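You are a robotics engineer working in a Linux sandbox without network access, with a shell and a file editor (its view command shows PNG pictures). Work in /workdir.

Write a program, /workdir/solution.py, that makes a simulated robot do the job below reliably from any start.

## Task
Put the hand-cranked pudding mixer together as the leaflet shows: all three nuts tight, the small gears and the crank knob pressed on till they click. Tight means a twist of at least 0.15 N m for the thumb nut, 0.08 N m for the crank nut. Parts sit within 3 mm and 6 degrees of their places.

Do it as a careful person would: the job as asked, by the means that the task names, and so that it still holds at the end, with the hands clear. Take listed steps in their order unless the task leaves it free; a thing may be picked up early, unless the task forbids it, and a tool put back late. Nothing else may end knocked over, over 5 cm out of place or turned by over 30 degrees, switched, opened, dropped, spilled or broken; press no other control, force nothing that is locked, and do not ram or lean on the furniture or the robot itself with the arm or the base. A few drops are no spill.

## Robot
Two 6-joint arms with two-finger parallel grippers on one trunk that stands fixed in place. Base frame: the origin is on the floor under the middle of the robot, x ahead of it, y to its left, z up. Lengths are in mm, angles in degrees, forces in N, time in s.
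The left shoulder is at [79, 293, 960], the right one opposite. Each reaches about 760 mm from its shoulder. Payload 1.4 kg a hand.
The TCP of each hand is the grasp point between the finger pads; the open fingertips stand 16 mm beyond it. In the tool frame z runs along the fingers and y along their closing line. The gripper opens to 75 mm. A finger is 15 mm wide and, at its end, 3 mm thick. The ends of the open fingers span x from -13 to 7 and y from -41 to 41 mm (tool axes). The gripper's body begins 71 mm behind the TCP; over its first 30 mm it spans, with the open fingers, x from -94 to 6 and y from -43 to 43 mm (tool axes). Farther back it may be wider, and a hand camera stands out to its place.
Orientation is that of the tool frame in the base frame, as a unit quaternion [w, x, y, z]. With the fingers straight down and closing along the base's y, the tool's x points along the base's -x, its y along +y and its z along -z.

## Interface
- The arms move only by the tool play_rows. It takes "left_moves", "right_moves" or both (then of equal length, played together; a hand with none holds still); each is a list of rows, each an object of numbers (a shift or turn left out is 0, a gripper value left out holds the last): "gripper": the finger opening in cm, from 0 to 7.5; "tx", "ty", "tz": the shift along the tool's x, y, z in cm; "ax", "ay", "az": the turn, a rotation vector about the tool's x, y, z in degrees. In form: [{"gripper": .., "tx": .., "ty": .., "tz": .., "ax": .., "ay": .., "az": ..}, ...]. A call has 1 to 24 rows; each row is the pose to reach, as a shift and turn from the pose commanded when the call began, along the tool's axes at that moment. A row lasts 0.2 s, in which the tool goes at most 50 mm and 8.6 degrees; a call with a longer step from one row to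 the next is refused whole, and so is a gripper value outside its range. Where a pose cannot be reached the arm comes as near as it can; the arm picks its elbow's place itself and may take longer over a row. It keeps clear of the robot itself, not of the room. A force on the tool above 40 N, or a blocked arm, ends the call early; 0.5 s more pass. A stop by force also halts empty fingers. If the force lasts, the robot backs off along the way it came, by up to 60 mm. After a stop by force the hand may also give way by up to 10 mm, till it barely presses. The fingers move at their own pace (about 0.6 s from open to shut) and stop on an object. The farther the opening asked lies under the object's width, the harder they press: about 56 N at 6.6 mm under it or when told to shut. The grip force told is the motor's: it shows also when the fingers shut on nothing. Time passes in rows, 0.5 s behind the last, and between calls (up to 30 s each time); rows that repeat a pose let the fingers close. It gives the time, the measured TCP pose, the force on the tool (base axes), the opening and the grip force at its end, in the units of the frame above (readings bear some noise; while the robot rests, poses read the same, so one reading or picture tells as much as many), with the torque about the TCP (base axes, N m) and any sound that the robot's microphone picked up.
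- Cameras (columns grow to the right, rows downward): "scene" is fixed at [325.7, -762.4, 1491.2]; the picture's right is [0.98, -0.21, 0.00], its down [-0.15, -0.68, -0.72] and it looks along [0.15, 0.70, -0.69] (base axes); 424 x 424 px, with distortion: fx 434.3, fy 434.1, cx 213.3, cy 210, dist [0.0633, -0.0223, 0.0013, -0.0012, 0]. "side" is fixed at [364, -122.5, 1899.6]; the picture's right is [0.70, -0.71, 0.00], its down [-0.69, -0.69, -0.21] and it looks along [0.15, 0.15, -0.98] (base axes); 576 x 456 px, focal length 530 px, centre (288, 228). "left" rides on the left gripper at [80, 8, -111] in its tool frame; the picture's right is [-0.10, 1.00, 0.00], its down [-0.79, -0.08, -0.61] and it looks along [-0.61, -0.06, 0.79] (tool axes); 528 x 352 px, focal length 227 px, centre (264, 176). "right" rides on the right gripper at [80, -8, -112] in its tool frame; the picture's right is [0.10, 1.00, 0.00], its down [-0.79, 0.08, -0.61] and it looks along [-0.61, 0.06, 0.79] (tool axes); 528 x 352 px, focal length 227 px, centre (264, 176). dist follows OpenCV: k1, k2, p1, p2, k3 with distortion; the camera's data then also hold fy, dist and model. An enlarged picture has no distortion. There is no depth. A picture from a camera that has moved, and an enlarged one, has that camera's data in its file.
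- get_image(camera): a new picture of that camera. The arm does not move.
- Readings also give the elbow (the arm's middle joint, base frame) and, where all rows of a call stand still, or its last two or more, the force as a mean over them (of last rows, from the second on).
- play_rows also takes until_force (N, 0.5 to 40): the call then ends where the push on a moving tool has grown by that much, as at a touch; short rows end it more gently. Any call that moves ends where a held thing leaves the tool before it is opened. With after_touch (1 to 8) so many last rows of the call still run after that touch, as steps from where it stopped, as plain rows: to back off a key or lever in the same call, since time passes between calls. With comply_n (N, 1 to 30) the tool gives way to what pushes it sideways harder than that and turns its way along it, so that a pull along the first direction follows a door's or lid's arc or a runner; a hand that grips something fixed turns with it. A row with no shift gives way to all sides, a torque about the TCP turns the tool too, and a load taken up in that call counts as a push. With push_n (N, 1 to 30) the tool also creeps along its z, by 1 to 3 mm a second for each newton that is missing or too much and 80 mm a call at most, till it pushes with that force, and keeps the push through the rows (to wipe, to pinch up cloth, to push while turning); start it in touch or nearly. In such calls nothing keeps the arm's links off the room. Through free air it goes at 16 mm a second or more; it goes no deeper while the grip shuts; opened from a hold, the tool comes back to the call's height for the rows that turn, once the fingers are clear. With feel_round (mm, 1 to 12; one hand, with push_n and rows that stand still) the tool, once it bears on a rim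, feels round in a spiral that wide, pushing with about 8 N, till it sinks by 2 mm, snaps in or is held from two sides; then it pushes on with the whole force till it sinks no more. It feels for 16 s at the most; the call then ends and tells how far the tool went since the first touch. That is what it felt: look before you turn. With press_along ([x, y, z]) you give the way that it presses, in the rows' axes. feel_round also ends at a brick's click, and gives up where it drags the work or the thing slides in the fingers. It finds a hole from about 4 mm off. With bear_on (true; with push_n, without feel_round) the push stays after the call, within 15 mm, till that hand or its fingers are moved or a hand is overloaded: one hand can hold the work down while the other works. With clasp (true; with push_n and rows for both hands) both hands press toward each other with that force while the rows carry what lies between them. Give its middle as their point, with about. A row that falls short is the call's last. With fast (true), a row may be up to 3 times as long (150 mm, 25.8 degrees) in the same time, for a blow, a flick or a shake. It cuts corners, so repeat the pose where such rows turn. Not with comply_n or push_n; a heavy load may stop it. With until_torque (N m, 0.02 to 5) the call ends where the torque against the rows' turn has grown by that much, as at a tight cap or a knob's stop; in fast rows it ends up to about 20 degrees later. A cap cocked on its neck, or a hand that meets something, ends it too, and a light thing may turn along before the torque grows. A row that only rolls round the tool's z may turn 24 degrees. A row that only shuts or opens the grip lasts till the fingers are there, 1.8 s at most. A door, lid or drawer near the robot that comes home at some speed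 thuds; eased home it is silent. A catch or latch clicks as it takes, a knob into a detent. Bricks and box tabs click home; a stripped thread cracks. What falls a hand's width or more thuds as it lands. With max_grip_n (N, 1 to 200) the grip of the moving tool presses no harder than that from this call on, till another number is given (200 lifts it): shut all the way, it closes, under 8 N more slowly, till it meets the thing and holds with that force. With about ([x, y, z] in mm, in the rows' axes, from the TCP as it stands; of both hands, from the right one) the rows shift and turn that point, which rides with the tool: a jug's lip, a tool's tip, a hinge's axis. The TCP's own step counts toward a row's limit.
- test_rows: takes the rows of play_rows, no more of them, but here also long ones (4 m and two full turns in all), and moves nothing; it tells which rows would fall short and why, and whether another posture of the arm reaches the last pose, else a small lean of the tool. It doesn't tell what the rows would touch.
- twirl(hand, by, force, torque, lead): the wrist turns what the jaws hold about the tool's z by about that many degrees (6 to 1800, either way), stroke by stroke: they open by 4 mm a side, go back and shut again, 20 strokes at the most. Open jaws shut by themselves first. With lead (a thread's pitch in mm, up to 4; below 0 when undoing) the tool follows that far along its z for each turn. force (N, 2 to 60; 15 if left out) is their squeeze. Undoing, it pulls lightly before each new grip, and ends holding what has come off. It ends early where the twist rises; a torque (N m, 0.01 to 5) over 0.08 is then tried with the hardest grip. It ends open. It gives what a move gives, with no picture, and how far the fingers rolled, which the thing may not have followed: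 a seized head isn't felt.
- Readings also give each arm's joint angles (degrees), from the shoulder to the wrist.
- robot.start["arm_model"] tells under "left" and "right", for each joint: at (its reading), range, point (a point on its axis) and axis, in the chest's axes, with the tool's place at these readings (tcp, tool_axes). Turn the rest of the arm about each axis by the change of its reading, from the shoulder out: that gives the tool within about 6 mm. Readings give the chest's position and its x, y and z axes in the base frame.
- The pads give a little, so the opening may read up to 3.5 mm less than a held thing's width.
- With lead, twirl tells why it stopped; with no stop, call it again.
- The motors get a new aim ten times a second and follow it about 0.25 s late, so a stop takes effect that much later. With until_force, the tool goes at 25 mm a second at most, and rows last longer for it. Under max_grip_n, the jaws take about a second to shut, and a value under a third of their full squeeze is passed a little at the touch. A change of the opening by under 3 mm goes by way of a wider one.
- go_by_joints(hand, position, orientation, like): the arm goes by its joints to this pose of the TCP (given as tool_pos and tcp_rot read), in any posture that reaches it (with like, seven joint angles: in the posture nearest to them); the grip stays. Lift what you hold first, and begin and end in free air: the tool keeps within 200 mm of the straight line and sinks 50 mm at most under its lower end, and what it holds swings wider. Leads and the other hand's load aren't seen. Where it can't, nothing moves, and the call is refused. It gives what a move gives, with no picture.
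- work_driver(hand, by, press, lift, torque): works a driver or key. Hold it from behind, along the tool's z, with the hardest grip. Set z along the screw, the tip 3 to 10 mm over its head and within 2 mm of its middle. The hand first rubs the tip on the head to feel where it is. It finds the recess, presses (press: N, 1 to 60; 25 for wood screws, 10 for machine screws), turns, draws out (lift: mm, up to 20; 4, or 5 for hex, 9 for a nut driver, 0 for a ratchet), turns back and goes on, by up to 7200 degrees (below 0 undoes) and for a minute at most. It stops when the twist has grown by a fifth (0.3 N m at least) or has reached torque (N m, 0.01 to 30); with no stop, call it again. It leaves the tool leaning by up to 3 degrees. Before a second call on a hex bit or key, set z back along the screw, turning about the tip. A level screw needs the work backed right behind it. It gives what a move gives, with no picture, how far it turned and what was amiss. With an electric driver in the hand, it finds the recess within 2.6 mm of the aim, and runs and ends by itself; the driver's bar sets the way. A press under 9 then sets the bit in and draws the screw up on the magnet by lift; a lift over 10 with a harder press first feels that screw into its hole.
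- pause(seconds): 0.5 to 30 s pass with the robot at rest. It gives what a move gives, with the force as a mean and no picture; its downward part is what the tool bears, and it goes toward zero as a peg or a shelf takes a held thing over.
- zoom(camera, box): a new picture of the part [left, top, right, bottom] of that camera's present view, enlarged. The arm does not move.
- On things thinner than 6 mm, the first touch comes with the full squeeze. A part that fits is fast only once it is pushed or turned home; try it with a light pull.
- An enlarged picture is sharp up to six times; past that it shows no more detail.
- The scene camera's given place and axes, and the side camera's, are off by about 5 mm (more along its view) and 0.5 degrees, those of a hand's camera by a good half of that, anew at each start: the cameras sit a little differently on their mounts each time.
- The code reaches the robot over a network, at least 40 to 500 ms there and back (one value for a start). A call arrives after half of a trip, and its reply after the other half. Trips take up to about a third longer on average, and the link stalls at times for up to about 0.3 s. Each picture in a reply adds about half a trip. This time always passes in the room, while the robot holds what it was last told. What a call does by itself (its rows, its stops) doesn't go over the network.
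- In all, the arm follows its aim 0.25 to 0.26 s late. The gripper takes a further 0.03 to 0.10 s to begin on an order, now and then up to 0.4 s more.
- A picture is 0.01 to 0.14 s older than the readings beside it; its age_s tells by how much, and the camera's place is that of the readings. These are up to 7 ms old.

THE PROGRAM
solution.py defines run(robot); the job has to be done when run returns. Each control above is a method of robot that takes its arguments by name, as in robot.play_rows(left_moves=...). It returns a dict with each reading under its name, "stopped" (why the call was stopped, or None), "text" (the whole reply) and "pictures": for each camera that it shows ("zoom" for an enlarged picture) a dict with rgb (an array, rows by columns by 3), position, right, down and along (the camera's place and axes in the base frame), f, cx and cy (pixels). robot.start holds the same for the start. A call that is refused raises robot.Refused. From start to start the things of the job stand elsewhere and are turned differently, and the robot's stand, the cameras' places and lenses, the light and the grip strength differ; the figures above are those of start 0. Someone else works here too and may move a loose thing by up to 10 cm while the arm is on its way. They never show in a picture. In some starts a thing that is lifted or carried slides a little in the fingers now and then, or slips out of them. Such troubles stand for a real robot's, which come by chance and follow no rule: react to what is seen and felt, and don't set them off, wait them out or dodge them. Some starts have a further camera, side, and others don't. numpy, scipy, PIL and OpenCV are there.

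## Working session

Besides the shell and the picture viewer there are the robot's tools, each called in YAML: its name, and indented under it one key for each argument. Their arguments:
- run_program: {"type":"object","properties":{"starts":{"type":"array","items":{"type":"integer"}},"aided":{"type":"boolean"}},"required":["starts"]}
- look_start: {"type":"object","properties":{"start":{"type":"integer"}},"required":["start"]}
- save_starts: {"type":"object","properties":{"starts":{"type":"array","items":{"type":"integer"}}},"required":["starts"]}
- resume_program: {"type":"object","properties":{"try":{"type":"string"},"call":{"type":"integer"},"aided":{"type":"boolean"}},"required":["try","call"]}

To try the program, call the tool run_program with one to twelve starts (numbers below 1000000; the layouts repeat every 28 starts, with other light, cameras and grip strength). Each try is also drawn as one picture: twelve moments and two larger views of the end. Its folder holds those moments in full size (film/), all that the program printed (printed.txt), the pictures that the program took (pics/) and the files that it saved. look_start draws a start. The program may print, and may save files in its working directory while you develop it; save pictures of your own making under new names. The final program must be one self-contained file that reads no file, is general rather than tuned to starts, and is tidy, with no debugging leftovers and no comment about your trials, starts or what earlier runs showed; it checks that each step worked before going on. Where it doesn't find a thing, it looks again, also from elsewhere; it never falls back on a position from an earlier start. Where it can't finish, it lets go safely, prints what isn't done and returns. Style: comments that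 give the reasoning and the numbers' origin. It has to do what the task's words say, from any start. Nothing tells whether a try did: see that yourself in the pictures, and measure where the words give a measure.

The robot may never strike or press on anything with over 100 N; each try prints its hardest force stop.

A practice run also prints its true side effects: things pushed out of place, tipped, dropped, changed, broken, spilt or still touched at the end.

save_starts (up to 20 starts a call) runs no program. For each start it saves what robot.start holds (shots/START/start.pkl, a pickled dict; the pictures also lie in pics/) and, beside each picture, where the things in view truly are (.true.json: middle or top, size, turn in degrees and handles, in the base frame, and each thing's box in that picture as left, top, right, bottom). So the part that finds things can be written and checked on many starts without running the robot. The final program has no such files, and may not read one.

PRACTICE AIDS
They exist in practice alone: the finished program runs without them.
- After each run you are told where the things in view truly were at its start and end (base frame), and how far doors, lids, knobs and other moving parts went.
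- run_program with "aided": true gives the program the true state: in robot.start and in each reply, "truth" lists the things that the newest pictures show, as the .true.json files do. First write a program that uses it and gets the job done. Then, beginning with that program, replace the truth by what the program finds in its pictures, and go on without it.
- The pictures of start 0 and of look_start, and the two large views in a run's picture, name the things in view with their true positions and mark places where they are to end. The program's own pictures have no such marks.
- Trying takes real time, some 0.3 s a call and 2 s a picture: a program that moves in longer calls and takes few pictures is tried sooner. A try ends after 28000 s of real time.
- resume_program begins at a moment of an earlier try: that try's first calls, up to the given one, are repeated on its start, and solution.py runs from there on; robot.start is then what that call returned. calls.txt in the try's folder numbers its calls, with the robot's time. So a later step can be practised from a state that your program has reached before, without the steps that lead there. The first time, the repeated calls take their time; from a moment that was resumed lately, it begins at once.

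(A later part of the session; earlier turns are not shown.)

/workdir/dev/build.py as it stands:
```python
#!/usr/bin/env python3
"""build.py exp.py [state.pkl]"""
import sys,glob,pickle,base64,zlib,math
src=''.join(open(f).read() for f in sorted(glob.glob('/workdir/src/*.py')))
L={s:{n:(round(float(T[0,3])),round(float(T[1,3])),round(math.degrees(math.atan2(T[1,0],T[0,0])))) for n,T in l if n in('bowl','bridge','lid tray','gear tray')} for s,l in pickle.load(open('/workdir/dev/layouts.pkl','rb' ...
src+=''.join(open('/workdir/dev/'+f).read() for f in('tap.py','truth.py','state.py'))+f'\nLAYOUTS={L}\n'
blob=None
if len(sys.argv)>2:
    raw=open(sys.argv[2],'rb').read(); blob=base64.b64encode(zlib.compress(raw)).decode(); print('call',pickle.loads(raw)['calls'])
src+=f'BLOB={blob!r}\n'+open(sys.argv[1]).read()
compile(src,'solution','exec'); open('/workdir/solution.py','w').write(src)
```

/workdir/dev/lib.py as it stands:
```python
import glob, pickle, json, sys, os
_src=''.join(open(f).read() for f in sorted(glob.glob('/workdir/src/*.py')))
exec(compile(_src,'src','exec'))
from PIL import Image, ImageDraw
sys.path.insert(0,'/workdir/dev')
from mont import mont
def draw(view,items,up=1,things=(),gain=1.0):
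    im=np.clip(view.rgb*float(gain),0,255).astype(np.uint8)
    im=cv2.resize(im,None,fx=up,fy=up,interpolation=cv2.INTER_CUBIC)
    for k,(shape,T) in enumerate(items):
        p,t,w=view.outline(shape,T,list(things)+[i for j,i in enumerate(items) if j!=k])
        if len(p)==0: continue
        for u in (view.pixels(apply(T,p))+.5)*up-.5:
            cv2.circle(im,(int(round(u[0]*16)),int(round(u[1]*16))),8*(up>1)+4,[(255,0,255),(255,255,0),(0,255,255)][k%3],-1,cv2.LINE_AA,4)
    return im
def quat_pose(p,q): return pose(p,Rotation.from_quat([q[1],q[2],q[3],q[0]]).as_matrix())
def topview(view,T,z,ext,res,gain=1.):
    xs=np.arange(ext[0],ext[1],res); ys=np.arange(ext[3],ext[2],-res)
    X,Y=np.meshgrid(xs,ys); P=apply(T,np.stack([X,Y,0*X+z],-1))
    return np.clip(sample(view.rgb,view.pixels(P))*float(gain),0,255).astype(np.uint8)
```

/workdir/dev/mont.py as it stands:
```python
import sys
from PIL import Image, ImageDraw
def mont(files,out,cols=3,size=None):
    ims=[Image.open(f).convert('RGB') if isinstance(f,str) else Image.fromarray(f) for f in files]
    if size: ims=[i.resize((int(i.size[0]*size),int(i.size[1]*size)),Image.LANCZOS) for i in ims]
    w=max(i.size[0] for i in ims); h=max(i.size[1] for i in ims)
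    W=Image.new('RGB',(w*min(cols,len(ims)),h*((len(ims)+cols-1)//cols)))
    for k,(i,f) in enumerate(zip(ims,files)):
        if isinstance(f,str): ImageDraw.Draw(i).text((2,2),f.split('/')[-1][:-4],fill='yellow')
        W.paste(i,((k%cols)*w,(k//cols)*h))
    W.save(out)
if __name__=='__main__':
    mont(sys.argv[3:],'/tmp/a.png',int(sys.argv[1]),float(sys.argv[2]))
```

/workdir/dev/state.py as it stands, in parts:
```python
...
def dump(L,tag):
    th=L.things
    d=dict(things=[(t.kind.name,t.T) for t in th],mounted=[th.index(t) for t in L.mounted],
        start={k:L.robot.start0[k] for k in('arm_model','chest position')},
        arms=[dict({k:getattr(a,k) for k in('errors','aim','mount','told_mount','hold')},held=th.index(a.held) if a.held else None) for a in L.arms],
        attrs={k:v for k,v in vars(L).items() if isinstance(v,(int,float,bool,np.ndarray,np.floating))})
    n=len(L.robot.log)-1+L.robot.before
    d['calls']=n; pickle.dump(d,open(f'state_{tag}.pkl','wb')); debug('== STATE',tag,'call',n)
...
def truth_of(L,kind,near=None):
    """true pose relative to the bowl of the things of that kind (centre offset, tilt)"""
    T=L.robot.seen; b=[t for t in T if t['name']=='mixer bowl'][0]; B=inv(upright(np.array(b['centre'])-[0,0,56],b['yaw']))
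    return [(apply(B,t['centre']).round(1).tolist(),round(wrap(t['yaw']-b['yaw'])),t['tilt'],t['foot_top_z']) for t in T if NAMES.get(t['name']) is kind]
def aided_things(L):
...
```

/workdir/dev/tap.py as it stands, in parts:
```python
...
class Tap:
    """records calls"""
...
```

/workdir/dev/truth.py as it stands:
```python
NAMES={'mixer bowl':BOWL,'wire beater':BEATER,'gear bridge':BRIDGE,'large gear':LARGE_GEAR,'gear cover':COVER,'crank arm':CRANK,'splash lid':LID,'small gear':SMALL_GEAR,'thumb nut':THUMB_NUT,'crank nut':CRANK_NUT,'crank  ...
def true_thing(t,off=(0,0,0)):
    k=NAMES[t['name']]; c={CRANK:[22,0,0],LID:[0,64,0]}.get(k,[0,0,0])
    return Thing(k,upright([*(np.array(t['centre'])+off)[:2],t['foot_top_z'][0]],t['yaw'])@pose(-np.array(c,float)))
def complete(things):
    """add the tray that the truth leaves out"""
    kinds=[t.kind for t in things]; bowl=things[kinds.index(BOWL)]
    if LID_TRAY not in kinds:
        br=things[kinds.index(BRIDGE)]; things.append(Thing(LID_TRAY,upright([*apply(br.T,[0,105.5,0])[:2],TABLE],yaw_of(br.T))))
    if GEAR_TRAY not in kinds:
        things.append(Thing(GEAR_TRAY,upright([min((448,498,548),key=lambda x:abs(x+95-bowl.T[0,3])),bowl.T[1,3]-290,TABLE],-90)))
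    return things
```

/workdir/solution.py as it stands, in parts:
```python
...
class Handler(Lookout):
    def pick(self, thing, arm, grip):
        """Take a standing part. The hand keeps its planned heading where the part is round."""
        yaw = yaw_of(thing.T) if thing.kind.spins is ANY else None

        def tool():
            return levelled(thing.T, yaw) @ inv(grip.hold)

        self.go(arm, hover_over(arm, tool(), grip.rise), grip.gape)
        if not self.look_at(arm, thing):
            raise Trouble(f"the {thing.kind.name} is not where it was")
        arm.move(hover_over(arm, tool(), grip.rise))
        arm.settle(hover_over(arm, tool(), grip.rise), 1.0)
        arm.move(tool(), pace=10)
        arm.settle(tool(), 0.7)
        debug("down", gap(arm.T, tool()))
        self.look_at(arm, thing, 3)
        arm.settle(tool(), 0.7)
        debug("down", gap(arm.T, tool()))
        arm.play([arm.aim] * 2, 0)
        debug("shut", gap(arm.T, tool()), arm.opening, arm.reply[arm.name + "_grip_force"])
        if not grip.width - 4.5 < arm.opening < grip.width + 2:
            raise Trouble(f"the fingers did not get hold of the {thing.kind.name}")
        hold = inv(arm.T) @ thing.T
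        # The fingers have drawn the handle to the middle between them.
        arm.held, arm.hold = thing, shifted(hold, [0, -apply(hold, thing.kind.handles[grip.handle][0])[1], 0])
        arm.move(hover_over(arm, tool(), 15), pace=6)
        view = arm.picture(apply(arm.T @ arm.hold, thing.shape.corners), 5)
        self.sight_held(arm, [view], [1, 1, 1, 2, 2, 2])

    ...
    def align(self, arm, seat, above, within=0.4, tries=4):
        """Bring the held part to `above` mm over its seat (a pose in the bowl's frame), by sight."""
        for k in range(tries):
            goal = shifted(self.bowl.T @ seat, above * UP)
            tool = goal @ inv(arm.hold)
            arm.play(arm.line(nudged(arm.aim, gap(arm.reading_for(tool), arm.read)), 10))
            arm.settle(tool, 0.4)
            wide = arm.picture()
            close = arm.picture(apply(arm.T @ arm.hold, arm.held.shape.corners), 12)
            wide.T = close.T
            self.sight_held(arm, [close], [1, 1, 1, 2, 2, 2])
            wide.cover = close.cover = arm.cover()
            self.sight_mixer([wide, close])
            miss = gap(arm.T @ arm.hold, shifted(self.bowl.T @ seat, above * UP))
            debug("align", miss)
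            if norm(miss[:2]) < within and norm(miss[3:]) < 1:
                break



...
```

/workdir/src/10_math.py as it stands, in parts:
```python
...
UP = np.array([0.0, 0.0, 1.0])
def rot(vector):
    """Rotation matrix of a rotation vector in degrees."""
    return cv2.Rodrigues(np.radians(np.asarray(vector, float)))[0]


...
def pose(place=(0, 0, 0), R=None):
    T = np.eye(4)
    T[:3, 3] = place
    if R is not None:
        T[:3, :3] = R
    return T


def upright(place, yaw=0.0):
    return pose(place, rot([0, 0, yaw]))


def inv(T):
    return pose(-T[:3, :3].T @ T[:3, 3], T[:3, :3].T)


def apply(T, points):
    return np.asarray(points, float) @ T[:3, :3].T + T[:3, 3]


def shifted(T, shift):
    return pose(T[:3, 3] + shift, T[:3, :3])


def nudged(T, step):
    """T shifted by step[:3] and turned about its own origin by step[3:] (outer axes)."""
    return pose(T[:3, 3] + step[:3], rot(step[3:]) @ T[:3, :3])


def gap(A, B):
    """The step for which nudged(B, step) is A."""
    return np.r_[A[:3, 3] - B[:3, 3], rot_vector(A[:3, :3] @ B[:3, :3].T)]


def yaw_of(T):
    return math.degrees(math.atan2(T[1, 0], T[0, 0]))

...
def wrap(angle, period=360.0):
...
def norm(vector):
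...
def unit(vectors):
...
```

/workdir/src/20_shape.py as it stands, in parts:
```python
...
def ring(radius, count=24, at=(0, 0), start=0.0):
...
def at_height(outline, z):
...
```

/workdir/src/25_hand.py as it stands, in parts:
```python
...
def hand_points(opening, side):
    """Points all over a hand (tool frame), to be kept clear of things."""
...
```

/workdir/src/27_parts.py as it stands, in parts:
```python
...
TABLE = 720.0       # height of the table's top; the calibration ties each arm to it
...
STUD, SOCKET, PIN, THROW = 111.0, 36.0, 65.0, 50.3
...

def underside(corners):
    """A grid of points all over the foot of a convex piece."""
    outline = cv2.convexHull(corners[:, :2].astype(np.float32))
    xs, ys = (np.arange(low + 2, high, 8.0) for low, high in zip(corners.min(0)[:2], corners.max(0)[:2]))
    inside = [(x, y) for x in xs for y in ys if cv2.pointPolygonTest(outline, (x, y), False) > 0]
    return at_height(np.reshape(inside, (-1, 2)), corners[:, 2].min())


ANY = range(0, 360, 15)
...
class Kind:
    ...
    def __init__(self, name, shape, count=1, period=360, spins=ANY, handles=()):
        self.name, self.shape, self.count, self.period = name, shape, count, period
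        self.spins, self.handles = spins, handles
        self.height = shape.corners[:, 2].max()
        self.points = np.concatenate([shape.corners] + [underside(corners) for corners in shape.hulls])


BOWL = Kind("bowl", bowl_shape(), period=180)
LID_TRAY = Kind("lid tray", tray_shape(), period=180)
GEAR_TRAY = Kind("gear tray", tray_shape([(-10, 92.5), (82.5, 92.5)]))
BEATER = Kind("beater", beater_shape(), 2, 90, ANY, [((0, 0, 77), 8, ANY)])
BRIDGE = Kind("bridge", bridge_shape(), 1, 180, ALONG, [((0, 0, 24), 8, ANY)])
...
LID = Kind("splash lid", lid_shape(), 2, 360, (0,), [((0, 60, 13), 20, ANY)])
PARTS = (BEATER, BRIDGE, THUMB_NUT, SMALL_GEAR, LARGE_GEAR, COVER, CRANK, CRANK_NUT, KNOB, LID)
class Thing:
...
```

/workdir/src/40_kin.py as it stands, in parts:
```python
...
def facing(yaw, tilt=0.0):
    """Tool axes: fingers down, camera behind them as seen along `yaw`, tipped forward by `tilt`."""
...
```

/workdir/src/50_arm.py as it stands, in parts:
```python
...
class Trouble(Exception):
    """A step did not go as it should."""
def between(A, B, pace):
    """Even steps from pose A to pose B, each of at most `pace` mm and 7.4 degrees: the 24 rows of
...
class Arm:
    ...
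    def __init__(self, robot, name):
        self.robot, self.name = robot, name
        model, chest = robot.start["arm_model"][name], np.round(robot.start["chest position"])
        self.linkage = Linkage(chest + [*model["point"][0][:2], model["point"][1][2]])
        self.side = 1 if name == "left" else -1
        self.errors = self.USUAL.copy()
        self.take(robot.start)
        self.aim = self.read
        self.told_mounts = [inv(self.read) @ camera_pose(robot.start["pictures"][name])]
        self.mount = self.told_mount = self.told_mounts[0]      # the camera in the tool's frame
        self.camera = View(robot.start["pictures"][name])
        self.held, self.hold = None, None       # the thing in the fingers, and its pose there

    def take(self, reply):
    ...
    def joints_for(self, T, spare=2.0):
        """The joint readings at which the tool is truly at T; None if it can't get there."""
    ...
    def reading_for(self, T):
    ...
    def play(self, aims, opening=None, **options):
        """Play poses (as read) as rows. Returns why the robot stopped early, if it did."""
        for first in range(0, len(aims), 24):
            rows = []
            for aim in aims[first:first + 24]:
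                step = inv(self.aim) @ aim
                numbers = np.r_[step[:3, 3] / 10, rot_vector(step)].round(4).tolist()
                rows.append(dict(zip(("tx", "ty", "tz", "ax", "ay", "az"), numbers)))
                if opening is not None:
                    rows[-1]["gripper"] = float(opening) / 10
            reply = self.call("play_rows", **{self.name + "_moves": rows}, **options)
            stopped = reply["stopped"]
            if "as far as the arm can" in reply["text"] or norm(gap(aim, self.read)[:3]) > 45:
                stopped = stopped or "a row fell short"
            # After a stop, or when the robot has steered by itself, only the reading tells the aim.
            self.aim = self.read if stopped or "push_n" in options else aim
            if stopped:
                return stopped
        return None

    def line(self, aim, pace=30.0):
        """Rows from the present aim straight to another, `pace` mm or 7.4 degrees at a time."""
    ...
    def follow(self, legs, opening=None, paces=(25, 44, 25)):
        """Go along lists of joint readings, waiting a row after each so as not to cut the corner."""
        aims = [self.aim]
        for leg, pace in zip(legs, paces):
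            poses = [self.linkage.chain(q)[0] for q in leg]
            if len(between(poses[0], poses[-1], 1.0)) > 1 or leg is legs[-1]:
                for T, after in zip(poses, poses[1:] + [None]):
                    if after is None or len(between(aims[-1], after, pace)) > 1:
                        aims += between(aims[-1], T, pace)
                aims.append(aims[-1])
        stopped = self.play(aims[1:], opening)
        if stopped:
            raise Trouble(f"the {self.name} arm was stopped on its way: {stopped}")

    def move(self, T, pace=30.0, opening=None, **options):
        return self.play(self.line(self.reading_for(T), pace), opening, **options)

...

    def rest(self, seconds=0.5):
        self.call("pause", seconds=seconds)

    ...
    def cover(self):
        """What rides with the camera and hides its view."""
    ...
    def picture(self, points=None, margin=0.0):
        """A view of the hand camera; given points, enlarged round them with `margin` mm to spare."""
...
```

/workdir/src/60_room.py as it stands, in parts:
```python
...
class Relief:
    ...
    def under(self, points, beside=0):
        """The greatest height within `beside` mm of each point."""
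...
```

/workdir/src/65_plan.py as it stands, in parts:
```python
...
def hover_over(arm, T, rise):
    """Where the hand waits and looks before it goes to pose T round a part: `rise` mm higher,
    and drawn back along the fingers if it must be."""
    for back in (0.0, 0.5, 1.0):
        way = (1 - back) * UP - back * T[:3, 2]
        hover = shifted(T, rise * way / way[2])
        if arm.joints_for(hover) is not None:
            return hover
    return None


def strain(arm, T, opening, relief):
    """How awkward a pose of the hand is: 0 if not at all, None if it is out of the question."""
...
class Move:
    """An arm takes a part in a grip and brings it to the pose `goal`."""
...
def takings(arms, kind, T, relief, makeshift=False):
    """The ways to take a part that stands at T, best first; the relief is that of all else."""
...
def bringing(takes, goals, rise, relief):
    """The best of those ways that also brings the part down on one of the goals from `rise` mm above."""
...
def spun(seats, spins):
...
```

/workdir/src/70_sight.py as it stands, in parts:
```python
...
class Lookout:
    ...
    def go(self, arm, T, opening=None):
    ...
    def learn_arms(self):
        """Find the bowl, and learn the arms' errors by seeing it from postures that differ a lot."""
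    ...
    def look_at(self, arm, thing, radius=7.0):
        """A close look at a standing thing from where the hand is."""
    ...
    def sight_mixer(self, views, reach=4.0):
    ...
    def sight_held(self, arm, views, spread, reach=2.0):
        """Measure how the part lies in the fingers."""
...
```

```bash
cd /workdir; python3 - <<'E'
p='/workdir/src/50_arm.py'; s=open(p).read()
a=s.index("    def move(self"); b=s.index("    def rest(self")
s=s[:a]+'''    def aim_for(self, T):
        return nudged(self.reading_for(T), -self.lag)

    def move(self, T, pace=30.0, opening=None, **options):
        return self.play(self.line(self.aim_for(T), pace), opening, **options)

    def approach(self, T, times=1):
        """Come down on pose T from just above and aside.

        Friction and play leave the tool a few millimetres off its aim, but always by the same
        `lag`, give or take half a millimetre, when it comes the same way. So each try improves
        the mean of that lag, and the move may go on straight down without a swerve."""
        aside = unit(np.cross(UP, T[:3, 3] - self.linkage.base))
        for _ in range(times):
            aim = self.aim_for(T)
            via = shifted(aim, 5 * UP + 2.5 * aside)
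            stopped = self.play(self.line(via, 12) + [via, shifted(aim, 2.5 * UP), aim])
            if stopped:
                raise Trouble(f"the {self.name} arm was stopped: {stopped}")
            self.tries += 1
            self.lag = self.lag + (gap(self.read, aim) - self.lag) / min(self.tries, 4)

'''+s[b:]
s=s.replace('''        self.aim = self.read
        self.told_mounts''','''        self.aim, self.lag, self.tries = self.read, np.zeros(6), 0
        self.told_mounts''')
s=s.replace('''            self.aim = self.read if stopped or "push_n" in options else aim
            if stopped:
''','''            self.aim = aim
            if stopped or "push_n" in options:
                self.aim, self.lag, self.tries = self.read, np.zeros(6), 0
            if stopped:
''')
s=s.replace('''        aims = [self.aim]
        for leg''','''        aims, self.lag, self.tries = [self.aim], np.zeros(6), 0
        for leg''')
open(p,'w').write(s)

p='/workdir/src/65_plan.py'; s=open(p).read()
s=s.replace("hover = shifted(T, rise * way / way[2])\n        if arm.joints_for(hover) is not None:","hover = shifted(T, rise * way / way[2])\n        if arm.joints_for(shifted(hover, 6 * UP)) is not None:")
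s=s.rstrip('\n')+'''


def reach_of(arms, point):
    """The arm that is nearest to a point, and its distance as seen from above."""
    return min(((norm((point - arm.linkage.base)[:2]), arm) for arm in arms), key=lambda pair: pair[0])[::-1]


def rim_grips():
    """Poses of the tool, in the bowl's frame, with a finger on either side of its wall.

    The wall leans out by 12 degrees, and its middle is at radius 90 where the fingertips come."""
    return [upright([0, 0, 0], round_by) @ pose([90, 0, 73], rot([0, 11.9, 0]) @ facing(flip, tilt)) @ pose([-1, 0, -15])
            for round_by in range(0, 360, 15) if 40 < round_by % 180 < 140 for flip in (90, -90) for tilt in (0, 15)]


def slide_poses(A, B):
    step = gap(B, A)
    count = math.ceil(max(norm(step[:3]) / 15, abs(step[5]) / 7, 1))
    return [nudged(A, step * k / count) for k in range(count + 1)]


def swept_by(poses, things):
    """Those of the things that the bowl would touch, or come to stand too near to, on its slide.

    Low things only meet its foot; but where it ends, the hand must be able to reach them."""
    middles = np.array([T[:2, 3] for T in poses])
    ears = np.array([apply(T, [way * STUD, 0, 0])[:2] for T in poses for way in (-1, 1)])
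    found = []
    for thing in things:
        points = apply(thing.T, thing.kind.rim)[:, None, :2]
        from_middle = np.linalg.norm(points - middles, axis=2)
        if thing.kind.handles:
            tall = thing.kind.height > 60
            near = from_middle.min() < (108 if tall else 97) or from_middle[:, -1].min() < 112
            near |= tall and np.linalg.norm(points - ears, axis=2).min() < 38
            near &= from_middle[:, 1:].min() < from_middle[:, 0].min() + 1 or tall
        else:
            near = from_middle[:, 1:].min() < min(88, from_middle[:, 0].min())
        if near:
            found.append(thing)
    return found


'''
open(p,'w').write(s)
p='/workdir/src/27_parts.py'; s=open(p).read()
s=s.replace('''        self.points = np.concatenate(''','''        self.rim = at_height(evenly(cv2.convexHull(shape.corners[:, :2].astype(np.float32))[:, 0], 12), 0)
        self.points = np.concatenate(''')
s=s.replace('''def underside(corners):''','''def evenly(outline, pitch):
    """Points along a closed outline, at most `pitch` apart."""
    return np.concatenate([np.linspace(a, b, math.ceil(norm(b - a) / pitch), endpoint=False)
                           for a, b in zip(outline, np.roll(outline, -1, 0))])


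def underside(corners):''')
open(p,'w').write(s)
E
cat > src/80_hands.py <<'E'
# ======================================================================================
# Taking, carrying and putting down
# ======================================================================================

def levelled(T, yaw=None):
    return upright(T[:3, 3], yaw_of(T) if yaw is None else yaw)


class Handler(Lookout):

    def __init__(self, robot):
        super().__init__(robot)
        self.reserved = []      # outlines on the table within which nothing may be put down
        self.known_table = None

    def loose(self):
        return [thing for thing in self.things if thing.kind.handles and thing not in self.mounted]

    def on_table(self, point):
        """How far inside the stretch that is known to be table a point lies: things stood all round it."""
        if self.known_table is None:
            feet = [apply(thing.T, thing.kind.rim) for thing in self.things if thing is not self.bowl]
            self.known_table = cv2.convexHull(np.concatenate(feet)[:, :2].astype(np.float32))
        return cv2.pointPolygonTest(self.known_table, (float(point[0]), float(point[1])), True)

    # ---- one part ----

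    def pick(self, thing, arm, grip):
        """Take a standing part. The hand keeps its planned heading where the part is round."""
        yaw = yaw_of(thing.T) if thing.kind.spins is ANY else None

        def tool():
            return levelled(thing.T, yaw) @ inv(grip.hold)

        self.go(arm, hover_over(arm, tool(), grip.rise), grip.gape)
        arm.approach(hover_over(arm, tool(), grip.rise))
        if not self.look_at(arm, thing):
            raise Trouble(f"the {thing.kind.name} is not where it was")
        arm.approach(hover_over(arm, tool(), grip.rise))
        arm.move(tool(), pace=8)
        debug("down", gap(arm.T, tool()))
        self.look_at(arm, thing, 3)
        for _ in range(2):
            miss = gap(arm.T, tool())
            if norm(miss[:2]) > 1.8 or abs(miss[2]) > 1.5:
                arm.play([nudged(arm.aim, -0.7 * miss)])
                debug("down", gap(arm.T, tool()))
        arm.play([arm.aim] * 2, 0)
        debug("shut", gap(arm.T, tool()), arm.opening, arm.reply[arm.name + "_grip_force"])
        if not grip.width - 4.5 < arm.opening < grip.width + 2:
            raise Trouble(f"the fingers did not get hold of the {thing.kind.name}")
        hold = inv(arm.T) @ thing.T
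        # The fingers have drawn the handle to the middle between them.
        arm.held, arm.hold = thing, shifted(hold, [0, -apply(hold, thing.kind.handles[grip.handle][0])[1], 0])
        arm.move(hover_over(arm, tool(), 15), pace=6)
        view = arm.picture(apply(arm.T @ arm.hold, thing.shape.corners), 5)
        self.sight_held(arm, [view], [1, 1, 1, 2, 2, 2])

    def let_go(self, arm, grip):
        thing = arm.held
        thing.T, arm.held = arm.T @ arm.hold, None
        arm.play([arm.aim] * 2, grip.gape)
        arm.move(hover_over(arm, arm.T, grip.rise), pace=8)

    def put_down(self, arm, grip, T):
        thing, tool = arm.held, T @ inv(arm.hold)
        self.go(arm, shifted(tool, 12 * UP))
        arm.approach(shifted(tool, 8 * UP), 2)
        arm.move(shifted(tool, -2 * UP), pace=2.5)
        debug("put", gap(arm.T, tool), arm.force)
        self.let_go(arm, grip)
        thing.T = upright([*thing.T[:2, 3], T[2, 3]], yaw_of(thing.T))
        self.look_at(arm, thing)

    def ways_to_take(self, thing):
        """The best ways to take a part; whatever is in the way of all of them is set aside first."""
        for _ in range(3):
            relief = self.relief([thing])
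            takes = takings(self.arms, thing.kind, thing.T, relief)
            if not takes or takes[0].cost > 6.5:
                takes = sorted(takes + takings(self.arms, thing.kind, thing.T, relief, True), key=lambda move: move.cost)
            if takes:
                return takes
            others = sorted((other for other in self.loose() if other is not thing),
                            key=lambda other: norm(other.T[:3, 3] - thing.T[:3, 3]))[:5]
            for blocker in others + [None]:
                relief = self.relief([thing] + ([blocker] if blocker else others))
                takes = takings(self.arms, thing.kind, thing.T, relief, True)
                if takes:
                    break
            else:
                break
            hand = apply(thing.T @ inv(takes[0].grip.hold), hand_points(75, 1))
            self.reserved.append(cv2.convexHull(hand[:, :2].astype(np.float32)))
            try:
                self.set_aside(blocker or others[0])
            finally:
                self.reserved.pop()
        raise Trouble(f"no hand can take the {thing.kind.name}")

    def spots(self, thing, wanted, relief):
        """Free places for a part, best first: handy for the arm that works at `wanted`."""
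        arm, found = reach_of(self.arms, wanted)[0], []
        middle = (thing.kind.rim.min(0) + thing.kind.rim.max(0)) / 2
        for x in range(280, 640, 20):
            for y in range(-700, 701, 20):
                spot = np.array([x, y, 0.0])
                floor = float(relief.under(spot))
                if floor < TABLE + 5 and self.on_table(spot) > 25 and norm(apply(thing.T, middle)[:2] - spot[:2]) > 30:
                    far = norm((spot - arm.linkage.base)[:2])
                    cost = max(far - 420, 300 - far, 0) / 30 + norm((spot - wanted)[:2]) / 400
                    found.append((cost + 0.8 * sum(relief.under(spot, beside) > floor + 9 for beside in (44, 60)), spot + floor * UP))
        return sorted(found, key=lambda pair: pair[0]), middle

    def set_aside(self, thing, goals=None, wanted=None):
        """Put a part on a free and handy spot, turned as nearly as may be like one of the goals."""
        takes, relief = self.ways_to_take(thing), self.relief([thing])
        wanted = goals[0][:3, 3] if goals else self.workplace[:3, 3]
        spots, middle = self.spots(thing, wanted, relief)
        best, tried = None, 0
        for cost, spot in spots:
            if best and (best.cost < cost + takes[0].cost + 0.5 or tried > 12):
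                break
            poses = [upright(spot, yaw_of(thing.T) + spin) @ pose(-middle) for spin in ANY]
            poses = [T for T in poses if self.is_free(thing, T, relief)]
            tried += bool(poses)
            for T in poses if goals and thing.kind.spins is not ANY else [None] * bool(poses):
                askew = 0 if T is None else min(abs(wrap(yaw_of(T) - yaw_of(goal))) for goal in goals) / 30
                move = bringing(takes[:60], poses if T is None else [T], 25, relief)
                if move and (not best or move.cost + cost + askew < best.cost):
                    best = Move(move.cost + cost + askew, move.arm, move.grip, move.goal)
        if not best:
            raise Trouble(f"there is no place to put the {thing.kind.name}")
        debug("ASIDE", thing.kind.name, thing.T[:3, 3].round(), best.arm.name, best.grip.tilt, best.grip.handle, round(best.cost, 1), best.goal[:3, 3].round(), round(yaw_of(best.goal)))
        self.carry(thing, best, lambda goal: self.put_down(best.arm, best.grip, goal))

    def is_free(self, thing, T, relief):
        rim = apply(T, thing.kind.rim)
        if relief.under(apply(T, thing.kind.points), 14).max() > T[2, 3] + 0.5 or min(map(self.on_table, rim[::4])) < 5:
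            return False
        return not any(cv2.pointPolygonTest(outline, (float(x), float(y)), True) > -12
                       for outline in self.reserved for x, y, _ in rim[::2])

    def carry(self, thing, move, then):
        """Take the part; a round one may end turned otherwise, so that the hand's heading is as planned."""
        self.pick(thing, move.arm, move.grip)
        goal = move.goal
        if thing.kind.spins is ANY:
            goal = levelled(goal, yaw_of(goal @ inv(move.grip.hold) @ move.arm.hold))
        return then(goal)

    def align(self, arm, seat, above, looks=2):
        """Bring the held part to `above` mm over its seat (a pose in the bowl's frame), by sight."""
        def tool():
            return shifted(self.bowl.T @ seat, above * UP) @ inv(arm.hold)

        for k in range(looks):
            arm.approach(tool(), 2)
            wide = arm.picture()
            close = arm.picture(apply(arm.T @ arm.hold, arm.held.shape.corners), 12)
            wide.T = close.T
            self.sight_held(arm, [close], [1, 1, 1, 2, 2, 2])
            wide.cover = close.cover = arm.cover()
            self.sight_mixer([wide, close])
            debug("align", gap(arm.T @ arm.hold, shifted(self.bowl.T @ seat, above * UP)), arm.lag)
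        arm.approach(tool())
        debug("align", gap(arm.T @ arm.hold, shifted(self.bowl.T @ seat, above * UP)), arm.lag)

    # ---- the bowl ----

    def choose_workplace(self):
        """Where the bowl should stand, so that an upright hand can turn all three nuts."""
        start, others, options = levelled(self.bowl.T), [t for t in self.things if t is not self.bowl], []
        for dx in range(-260, 1, 15):
            for dy in range(-120, 121, 15):
                for turn in range(-90, 91, 15):
                    T = nudged(start, np.array([dx, dy, 0, 0, 0, turn]))
                    far = [reach_of(self.arms, apply(T, [x, 0, 0]))[1] for x in (-STUD, 0, STUD)]
                    other = max(norm((T[:3, 3] - arm.linkage.base)[:2]) for arm in self.arms)
                    cost = sum(max(r - 430, 330 - r, 0) for r in far) / 14 + max(other - 500, 0) / 40
                    if self.on_table(T[:3, 3]) > 35:
                        options.append((cost + math.hypot(dx, dy) / 200 + abs(turn) / 50, T))
        best = None
        for cost, T in sorted(options, key=lambda pair: pair[0]):
            if best and best[0] <= cost:
                break
            swept = swept_by(slide_poses(start, T), others)
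            if all(thing.kind.handles for thing in swept):
                cost += sum(2.0 if thing.kind in (BEATER, BRIDGE, LID) else 0.8 for thing in swept)
                if (not best or cost < best[0]) and self.rim_grip(T, swept):
                    best = cost, T, swept
        if not best:
            raise Trouble("there is no place within reach for the bowl")
        debug("WORKPLACE", round(best[0], 1), start[:3, 3].round(), best[1][:3, 3].round(), round(yaw_of(best[1])), [t.kind.name for t in best[2]])
        return best[1]

    def rim_grip(self, T, but=()):
        """The best (arm, pose of the tool on the bowl) for sliding the bowl to T."""
        relief, poses, found = self.relief([self.bowl, *but]), slide_poses(levelled(self.bowl.T), T), []
        for arm in self.arms:
            for grip in rim_grips():
                if arm.joints_for(shifted(poses[0] @ grip, 45 * UP)) is not None:
                    costs = [strain(arm, P @ grip, 30, relief) for P in poses[:-1:4] + poses[-1:]]
                    if None not in costs:
                        # Pulled by the point that leads, the bowl follows without twisting the grip.
                        leads = unit(poses[0][:3, :3] @ (grip[:3, 3] * [1, 1, 0])) @ unit(T[:3, 3] - poses[0][:3, 3])
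                        found.append((max(costs) - leads, arm, grip))
        return min(found, key=lambda option: option[0])[1:] if found else None

    def bring_bowl(self):
        self.workplace = self.choose_workplace()
        poses = slide_poses(levelled(self.bowl.T), self.workplace)
        track = np.concatenate([apply(T, at_height(ring(112), 0)) for T in poses] + [apply(poses[-1], BOWL.rim)])
        self.reserved.append(cv2.convexHull(track[:, :2].astype(np.float32)))
        for thing in sorted(swept_by(poses, self.loose()), key=lambda thing: thing.T[0, 3]):
            self.set_aside(thing)
        self.reserved.pop()
        arm, grip = self.rim_grip(self.workplace)

        def tool(back=0):
            return levelled(self.bowl.T) @ grip @ pose([0, 0, -back])

        self.go(arm, tool(35), 30)
        arm.approach(tool(35))
        self.sight_mixer([arm.picture()], 6)
        arm.approach(tool(30))
        arm.move(tool(), pace=8)
        arm.play([arm.aim] * 2, 0)
        debug("rim", arm.opening, gap(arm.T, tool()))
        held = inv(arm.T) @ self.bowl.T
        self.workplace[2, 3] = self.bowl.T[2, 3]
        path = slide_poses(levelled(self.bowl.T), self.workplace)
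        aims = [arm.aim]
        for T in path:
            aims += between(aims[-1], arm.aim_for(shifted(T @ grip, 1.0 * UP)), 8)
        arm.play(aims[1:] + aims[-1:])
        debug("slid", arm.opening, arm.force, gap(arm.T @ held, self.workplace))
        self.bowl.T = levelled(arm.T @ held)
        arm.play([arm.aim] * 2, 30)
        arm.move(arm.T @ pose([0, 0, -35]), pace=8)
        self.sight_mixer([arm.picture()], 8)


E
sed -i "s/for k in('errors','aim',/for k in('errors','aim','lag','tries',/" dev/state.py
cat > dev/offline.py <<'E'
import sys; sys.path.insert(0,'/workdir/dev')
from lib import *
import lib,time
def debug(*a): print('   ',*a)
lib.debug=debug
K={k.name:k for k in PARTS+(BOWL,LID_TRAY,GEAR_TRAY)}
class R: pass
def world(s,cls=Handler):
    l=pickle.load(open('/workdir/dev/layouts.pkl','rb'))[s]
    r=R(); r.start=pickle.load(open(f'/workdir/shots/{s}/start.pkl','rb')); L=cls(r)
    L.things=[Thing(K[n],T) for n,T in l]; L.bowl=[t for t in L.things if t.kind is BOWL][0]; L.surveyed=True
    return L
E
cat > /tmp/a.py <<'E'
exec(open('/workdir/dev/offline.py').read())
for s in range(20):
    L=world(s); t0=time.time(); print(s,end='')
    try: T=L.choose_workplace(); print('       ',[round(reach_of(L.arms,apply(T,[x,0,0]))[1]) for x in(-111,0,111)],round(time.time()-t0,1),'s')
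    except Trouble as e: print(e)
E
python3 /tmp/a.py
```

```text
0    WORKPLACE 5.8 [646.  94. 720.] [431.  79. 720.] -107 ['small gear', 'small gear', 'thumb nut', 'crank knob']
        [419, 432, 435] 0.4 s
1    WORKPLACE 1.7 [583.  82. 720.] [398.  67. 720.] 90 ['cover']
        [424, 411, 359] 0.3 s
2    WORKPLACE 2.3 [549.  99. 720.] [409.  54. 720.] -90 ['small gear', 'crank knob']
        [374, 427, 425] 0.4 s
3    WORKPLACE 3.2 [560.  86. 720.] [405.  56. 720.] -92 ['large gear', 'crank nut', 'crank knob']
        [373, 423, 420] 0.5 s
4    WORKPLACE 3.1 [ 455. -184.  720.] [ 390. -169.  720.] -48 []
        [333, 355, 407] 0.5 s
5    WORKPLACE 4.3 [540. 208. 720.] [385. 133. 720.] -90 ['large gear', 'small gear', 'thumb nut']
        [330, 365, 428] 0.4 s
6    WORKPLACE 2.6 [606.   5. 720.] [406.  50. 720.] -91 ['large gear', 'small gear']
        [375, 427, 419] 0.3 s
7    WORKPLACE 4.8 [635.  46. 720.] [405.  61. 720.] -94 ['beater', 'thumb nut', 'crank nut']
        [375, 420, 420] 0.4 s
8    WORKPLACE 2.2 [548.  44. 720.] [393.  89. 720.] -90 ['crank nut']
        [348, 394, 434] 0.7 s
9    WORKPLACE 3.3 [548. 144. 720.] [378.  84. 720.] -90 ['large gear', 'crank arm', 'small gear']
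        [335, 384, 419] 0.5 s
10    WORKPLACE 2.5 [548. 144. 720.] [378.  84. 720.] -90 ['thumb nut', 'crank nut']
        [335, 384, 419] 0.4 s
11    WORKPLACE 3.9 [602.  29. 720.] [417.  59. 720.] -112 ['large gear', 'crank knob']
        [422, 431, 406] 0.2 s
12    WORKPLACE 4.8 [641.  50. 720.] [396.  35. 720.] -89 ['beater', 'cover', 'crank knob']
        [368, 428, 405] 0.4 s
13    WORKPLACE 2.5 [580.   7. 720.] [410.  52. 720.] -94 ['large gear', 'crank knob']
        [383, 429, 419] 0.5 s
14    WORKPLACE 7.7 [609. 151. 720.] [379.  91. 720.] -91 ['beater', 'splash lid', 'small gear', 'crank nut', 'crank knob']
        [336, 381, 423] 0.7 s
15    WORKPLACE 1.4 [553.  47. 720.] [353. 107. 720.] -104 []
        [331, 351, 401] 0.4 s
16    WORKPLACE 3.4 [584.  59. 720.] [384.  74. 720.] -86 ['large gear', 'small gear', 'crank knob']
        [337, 395, 424] 0.7 s
17    WORKPLACE 1.6 [548.  44. 720.] [408.  44. 720.] -90 ['large gear']
        [377, 432, 419] 0.5 s
18    WORKPLACE 3.9 [598. 194. 720.] [368. 134. 720.] -105 ['cover', 'crank nut']
        [342, 350, 391] 0.3 s
19    WORKPLACE 4.0 [595. 201. 720.] [365. 141. 720.] -105 ['large gear', 'small gear']
        [338, 344, 384] 0.4 s
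```

```bash
cd /workdir; cat > src/85_mixer.py <<'E'
# ======================================================================================
# Putting the mixer together
# ======================================================================================

class Fitter(Handler):

    def fetch(self, kind, seats, rise, steepest=90):
        """Take a part of that kind so that it can be brought down on one of the seats (poses in the
        bowl's frame) from `rise` mm above. Returns the arm, its grip and the seat."""
        for hop in range(5):
            goals, options = spun([self.bowl.T @ seat for seat in seats], kind.spins), []
            things = [thing for thing in self.loose() if thing.kind is kind]
            for thing in things:
                relief = self.relief([thing])
                takes = [take for take in takings(self.arms, kind, thing.T, relief) if take.grip.tilt <= steepest]
                move = bringing(takes, goals, rise, relief)
                options += [(move, thing)] if move else []
            move, thing = min(options, key=lambda pair: pair[0].cost, default=(None, None))
            if move and move.cost < 9 + 3 * hop:
                debug("FETCH", kind.name, thing.T[:3, 3].round(), move.arm.name, move.grip.tilt, round(move.cost, 1))
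                return move.arm, move.grip, self.carry(thing, move, lambda goal: levelled(inv(self.bowl.T) @ goal))
            self.set_aside(thing or min(things, key=lambda thing: reach_of(self.arms, thing.T[:3, 3])[1]), goals)
        raise Trouble(f"no hand can bring the {kind.name} to its place")

    def height(self, arm, seat):
        """How far the held part is over its seat."""
        return (inv(self.bowl.T @ seat) @ arm.T @ arm.hold)[2, 3]

    def lower(self, arm, seat, above, pace=2.0):
        arm.move(shifted(self.bowl.T @ seat, above * UP) @ inv(arm.hold), pace)
        debug("  lower", above, gap(arm.T @ arm.hold, self.bowl.T @ seat), arm.force)
        return self.height(arm, seat)


E
cat > dev/e1.py <<'E'
def simple(L,kind,seats,entry,clear,tag):
    arm,grip,seat=L.fetch(kind,seats,clear+18)
    L.go(arm,shifted(L.bowl.T@seat,(entry+12)*UP)@inv(arm.hold))
    L.align(arm,seat,entry+4); dump(L,tag+'_aligned')
    if L.lower(arm,seat,entry-6)>entry-3: debug('STUCK'); dump(L,tag+'_stuck'); raise Trouble('stuck')
    L.lower(arm,seat,-3,3); th=arm.held
    L.let_go(arm,grip); L.mounted.append(th); th.T=L.bowl.T@seat
    v=arm.picture(); L.sight_mixer([v]); L.look_at(arm,th,3); debug('true',truth_of(L,kind)); dump(L,tag)
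    return seat
def run(robot):
    robot=Tap(robot); L=Fitter(robot); L.learn_arms(); aided_things(L); dump(L,'cal')
    L.bring_bowl(); dump(L,'slid')
    seats=[pose([w*SOCKET,0,7]) for w in(1,-1)]
    for k in range(2):
        s=simple(L,BEATER,seats,20,83,f'beater{k}'); seats=[x for x in seats if norm(x[:3,3]-s[:3,3])>5]
    simple(L,BRIDGE,[pose([0,0,90])],22,22,'bridge')
E
python3 dev/build.py dev/e1.py
```

```text
(no output)
```

run_program:
  starts: [2,7]
  aided: true

```text
start 2: the program ran to its end; ended at 282 s after 177 calls; force stops 0; side effects: none; picture: runs/016_start2/film.png
truly, at the start (base frame, mm): mixer bowl middle [549.0, 99.0, 776.0], turned -90.0 degrees; wire beater middle [616.0, -82.0, 772.0], turned -59.0 degrees; wire beater middle [322.0, -326.0, 776.0], turned -131.0 degrees; gear bridge middle [382.0, 428.0, 751.0], turned -85.0 degrees; large gear middle [673.0, -215.0, 737.0], turned -26.0 degrees; gear cover middle [442.0, -217.0, 735.0], turned 117.0 degrees; crank arm middle [591.0, -408.0, 731.0], turned -11.0 degrees; splash lid middle [476.0, 469.0, 738.0], turned -85.0 degrees; splash lid middle [574.0, 477.0, 738.0], turned -85.0 degrees; small gear middle [280.0, -150.0, 728.0], turned 27.0 degrees; small gear middle [375.0, 66.0, 728.0], turned -178.0 degrees; thumb nut middle [570.0, -307.0, 731.0], turned -76.0 degrees; thumb nut middle [308.0, -41.0, 727.0], turned 119.0 degrees; crank nut middle [304.0, 227.0, 726.0], turned 118.0 degrees; crank knob middle [383.0, 146.0, 738.0], turned -130.0 degrees; grey gear tray middle [448.0, -196.0, 732.0], turned -90.0 degrees
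truly, at the end (base frame, mm): mixer bowl middle [425.0, 53.0, 776.0], turned -95.0 degrees; wire beater middle [428.0, 89.0, 779.0], turned -19.0 degrees; wire beater middle [422.0, 17.0, 779.0], turned -169.0 degrees; gear bridge middle [425.0, 53.0, 837.0], turned -95.0 degrees; large gear middle [673.0, -215.0, 737.0], turned -26.0 degrees; gear cover middle [442.0, -217.0, 735.0], turned 117.0 degrees; crank arm middle [591.0, -408.0, 731.0], turned -11.0 degrees; splash lid middle [476.0, 469.0, 738.0], turned -85.0 degrees; splash lid middle [574.0, 477.0, 738.0], turned -85.0 degrees; small gear middle [280.0, -150.0, 728.0], turned 27.0 degrees; small gear middle [428.0, 215.0, 728.0], turned -73.0 degrees; thumb nut middle [570.0, -307.0, 731.0], turned -76.0 degrees; thumb nut middle [308.0, -41.0, 727.0], turned 119.0 degrees; crank nut middle [304.0, 227.0, 726.0], turned 118.0 degrees; crank knob middle [450.0, 335.0, 742.0], turned -40.0 degrees; grey gear tray middle [448.0, -196.0, 732.0], turned -90.0 degrees

start 7: the program crashed; ended at 250 s after 146 calls; force stops 0; side effects: hw beater0 is still touched; picture: runs/016_start7/film.png
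truly, at the start (base frame, mm): mixer bowl middle [635.0, 46.0, 776.0], turned -94.0 degrees; wire beater middle [486.0, 67.0, 772.0], turned 109.0 degrees; wire beater middle [377.0, -150.0, 772.0], turned 33.0 degrees; gear bridge middle [457.0, 355.0, 751.0], turned -71.0 degrees; large gear middle [671.0, -325.0, 741.0], turned 98.0 degrees; gear cover middle [624.0, -172.0, 735.0], turned -143.0 degrees; crank arm middle [582.0, -310.0, 735.0], turned 162.0 degrees; splash lid middle [539.0, 416.0, 738.0], turned -71.0 degrees; splash lid middle [632.0, 448.0, 738.0], turned -71.0 degrees; small gear middle [487.0, 173.0, 728.0], turned -45.0 degrees; small gear middle [498.0, -76.0, 728.0], turned 35.0 degrees; thumb nut middle [417.0, 22.0, 727.0], turned 65.0 degrees; thumb nut middle [475.0, -473.0, 727.0], turned 166.0 degrees; crank nut middle [416.0, 157.0, 726.0], turned -26.0 degrees; crank knob middle [429.0, -66.0, 738.0], turned 17.0 degrees; grey gear tray middle [548.0, -246.0, 732.0], turned -90.0 degrees
truly, at the end (base frame, mm): mixer bowl middle [409.0, 56.0, 776.0], turned -94.0 degrees; wire beater middle [408.0, 18.0, 799.0], turned -154.0 degrees; wire beater middle [377.0, -150.0, 772.0], turned 33.0 degrees; gear bridge middle [457.0, 355.0, 751.0], turned -71.0 degrees; large gear middle [671.0, -325.0, 741.0], turned 98.0 degrees; gear cover middle [624.0, -172.0, 735.0], turned -143.0 degrees; crank arm middle [582.0, -310.0, 735.0], turned 162.0 degrees; splash lid middle [539.0, 416.0, 738.0], turned -71.0 degrees; splash lid middle [632.0, 448.0, 738.0], turned -71.0 degrees; small gear middle [487.0, 173.0, 728.0], turned -45.0 degrees; small gear middle [498.0, -76.0, 728.0], turned 35.0 degrees; thumb nut middle [541.0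, 282.0, 731.0], turned 170.0 degrees; thumb nut middle [475.0, -473.0, 727.0], turned 166.0 degrees; crank nut middle [401.0, 221.0, 726.0], turned -41.0 degrees; crank knob middle [429.0, -66.0, 738.0], turned 17.0 degrees; grey gear tray middle [548.0, -246.0, 732.0], turned -90.0 degrees
Traceback (most recent call last):
  File "solution.py", line 1875, in run
    s=simple(L,BEATER,seats,20,83,f'beater{k}'); seats=[x for x in seats if norm(x[:3,3]-s[:3,3])>5]
  File "solution.py", line 1865, in simple
    if L.lower(arm,seat,entry-6)>entry-3: debug('STUCK'); dump(L,tag+'_stuck'); raise Trouble('stuck')
                                                                                ^^^^^^^^^^^^^^^^^^^^^^
<run_path>.Trouble: stuck
```

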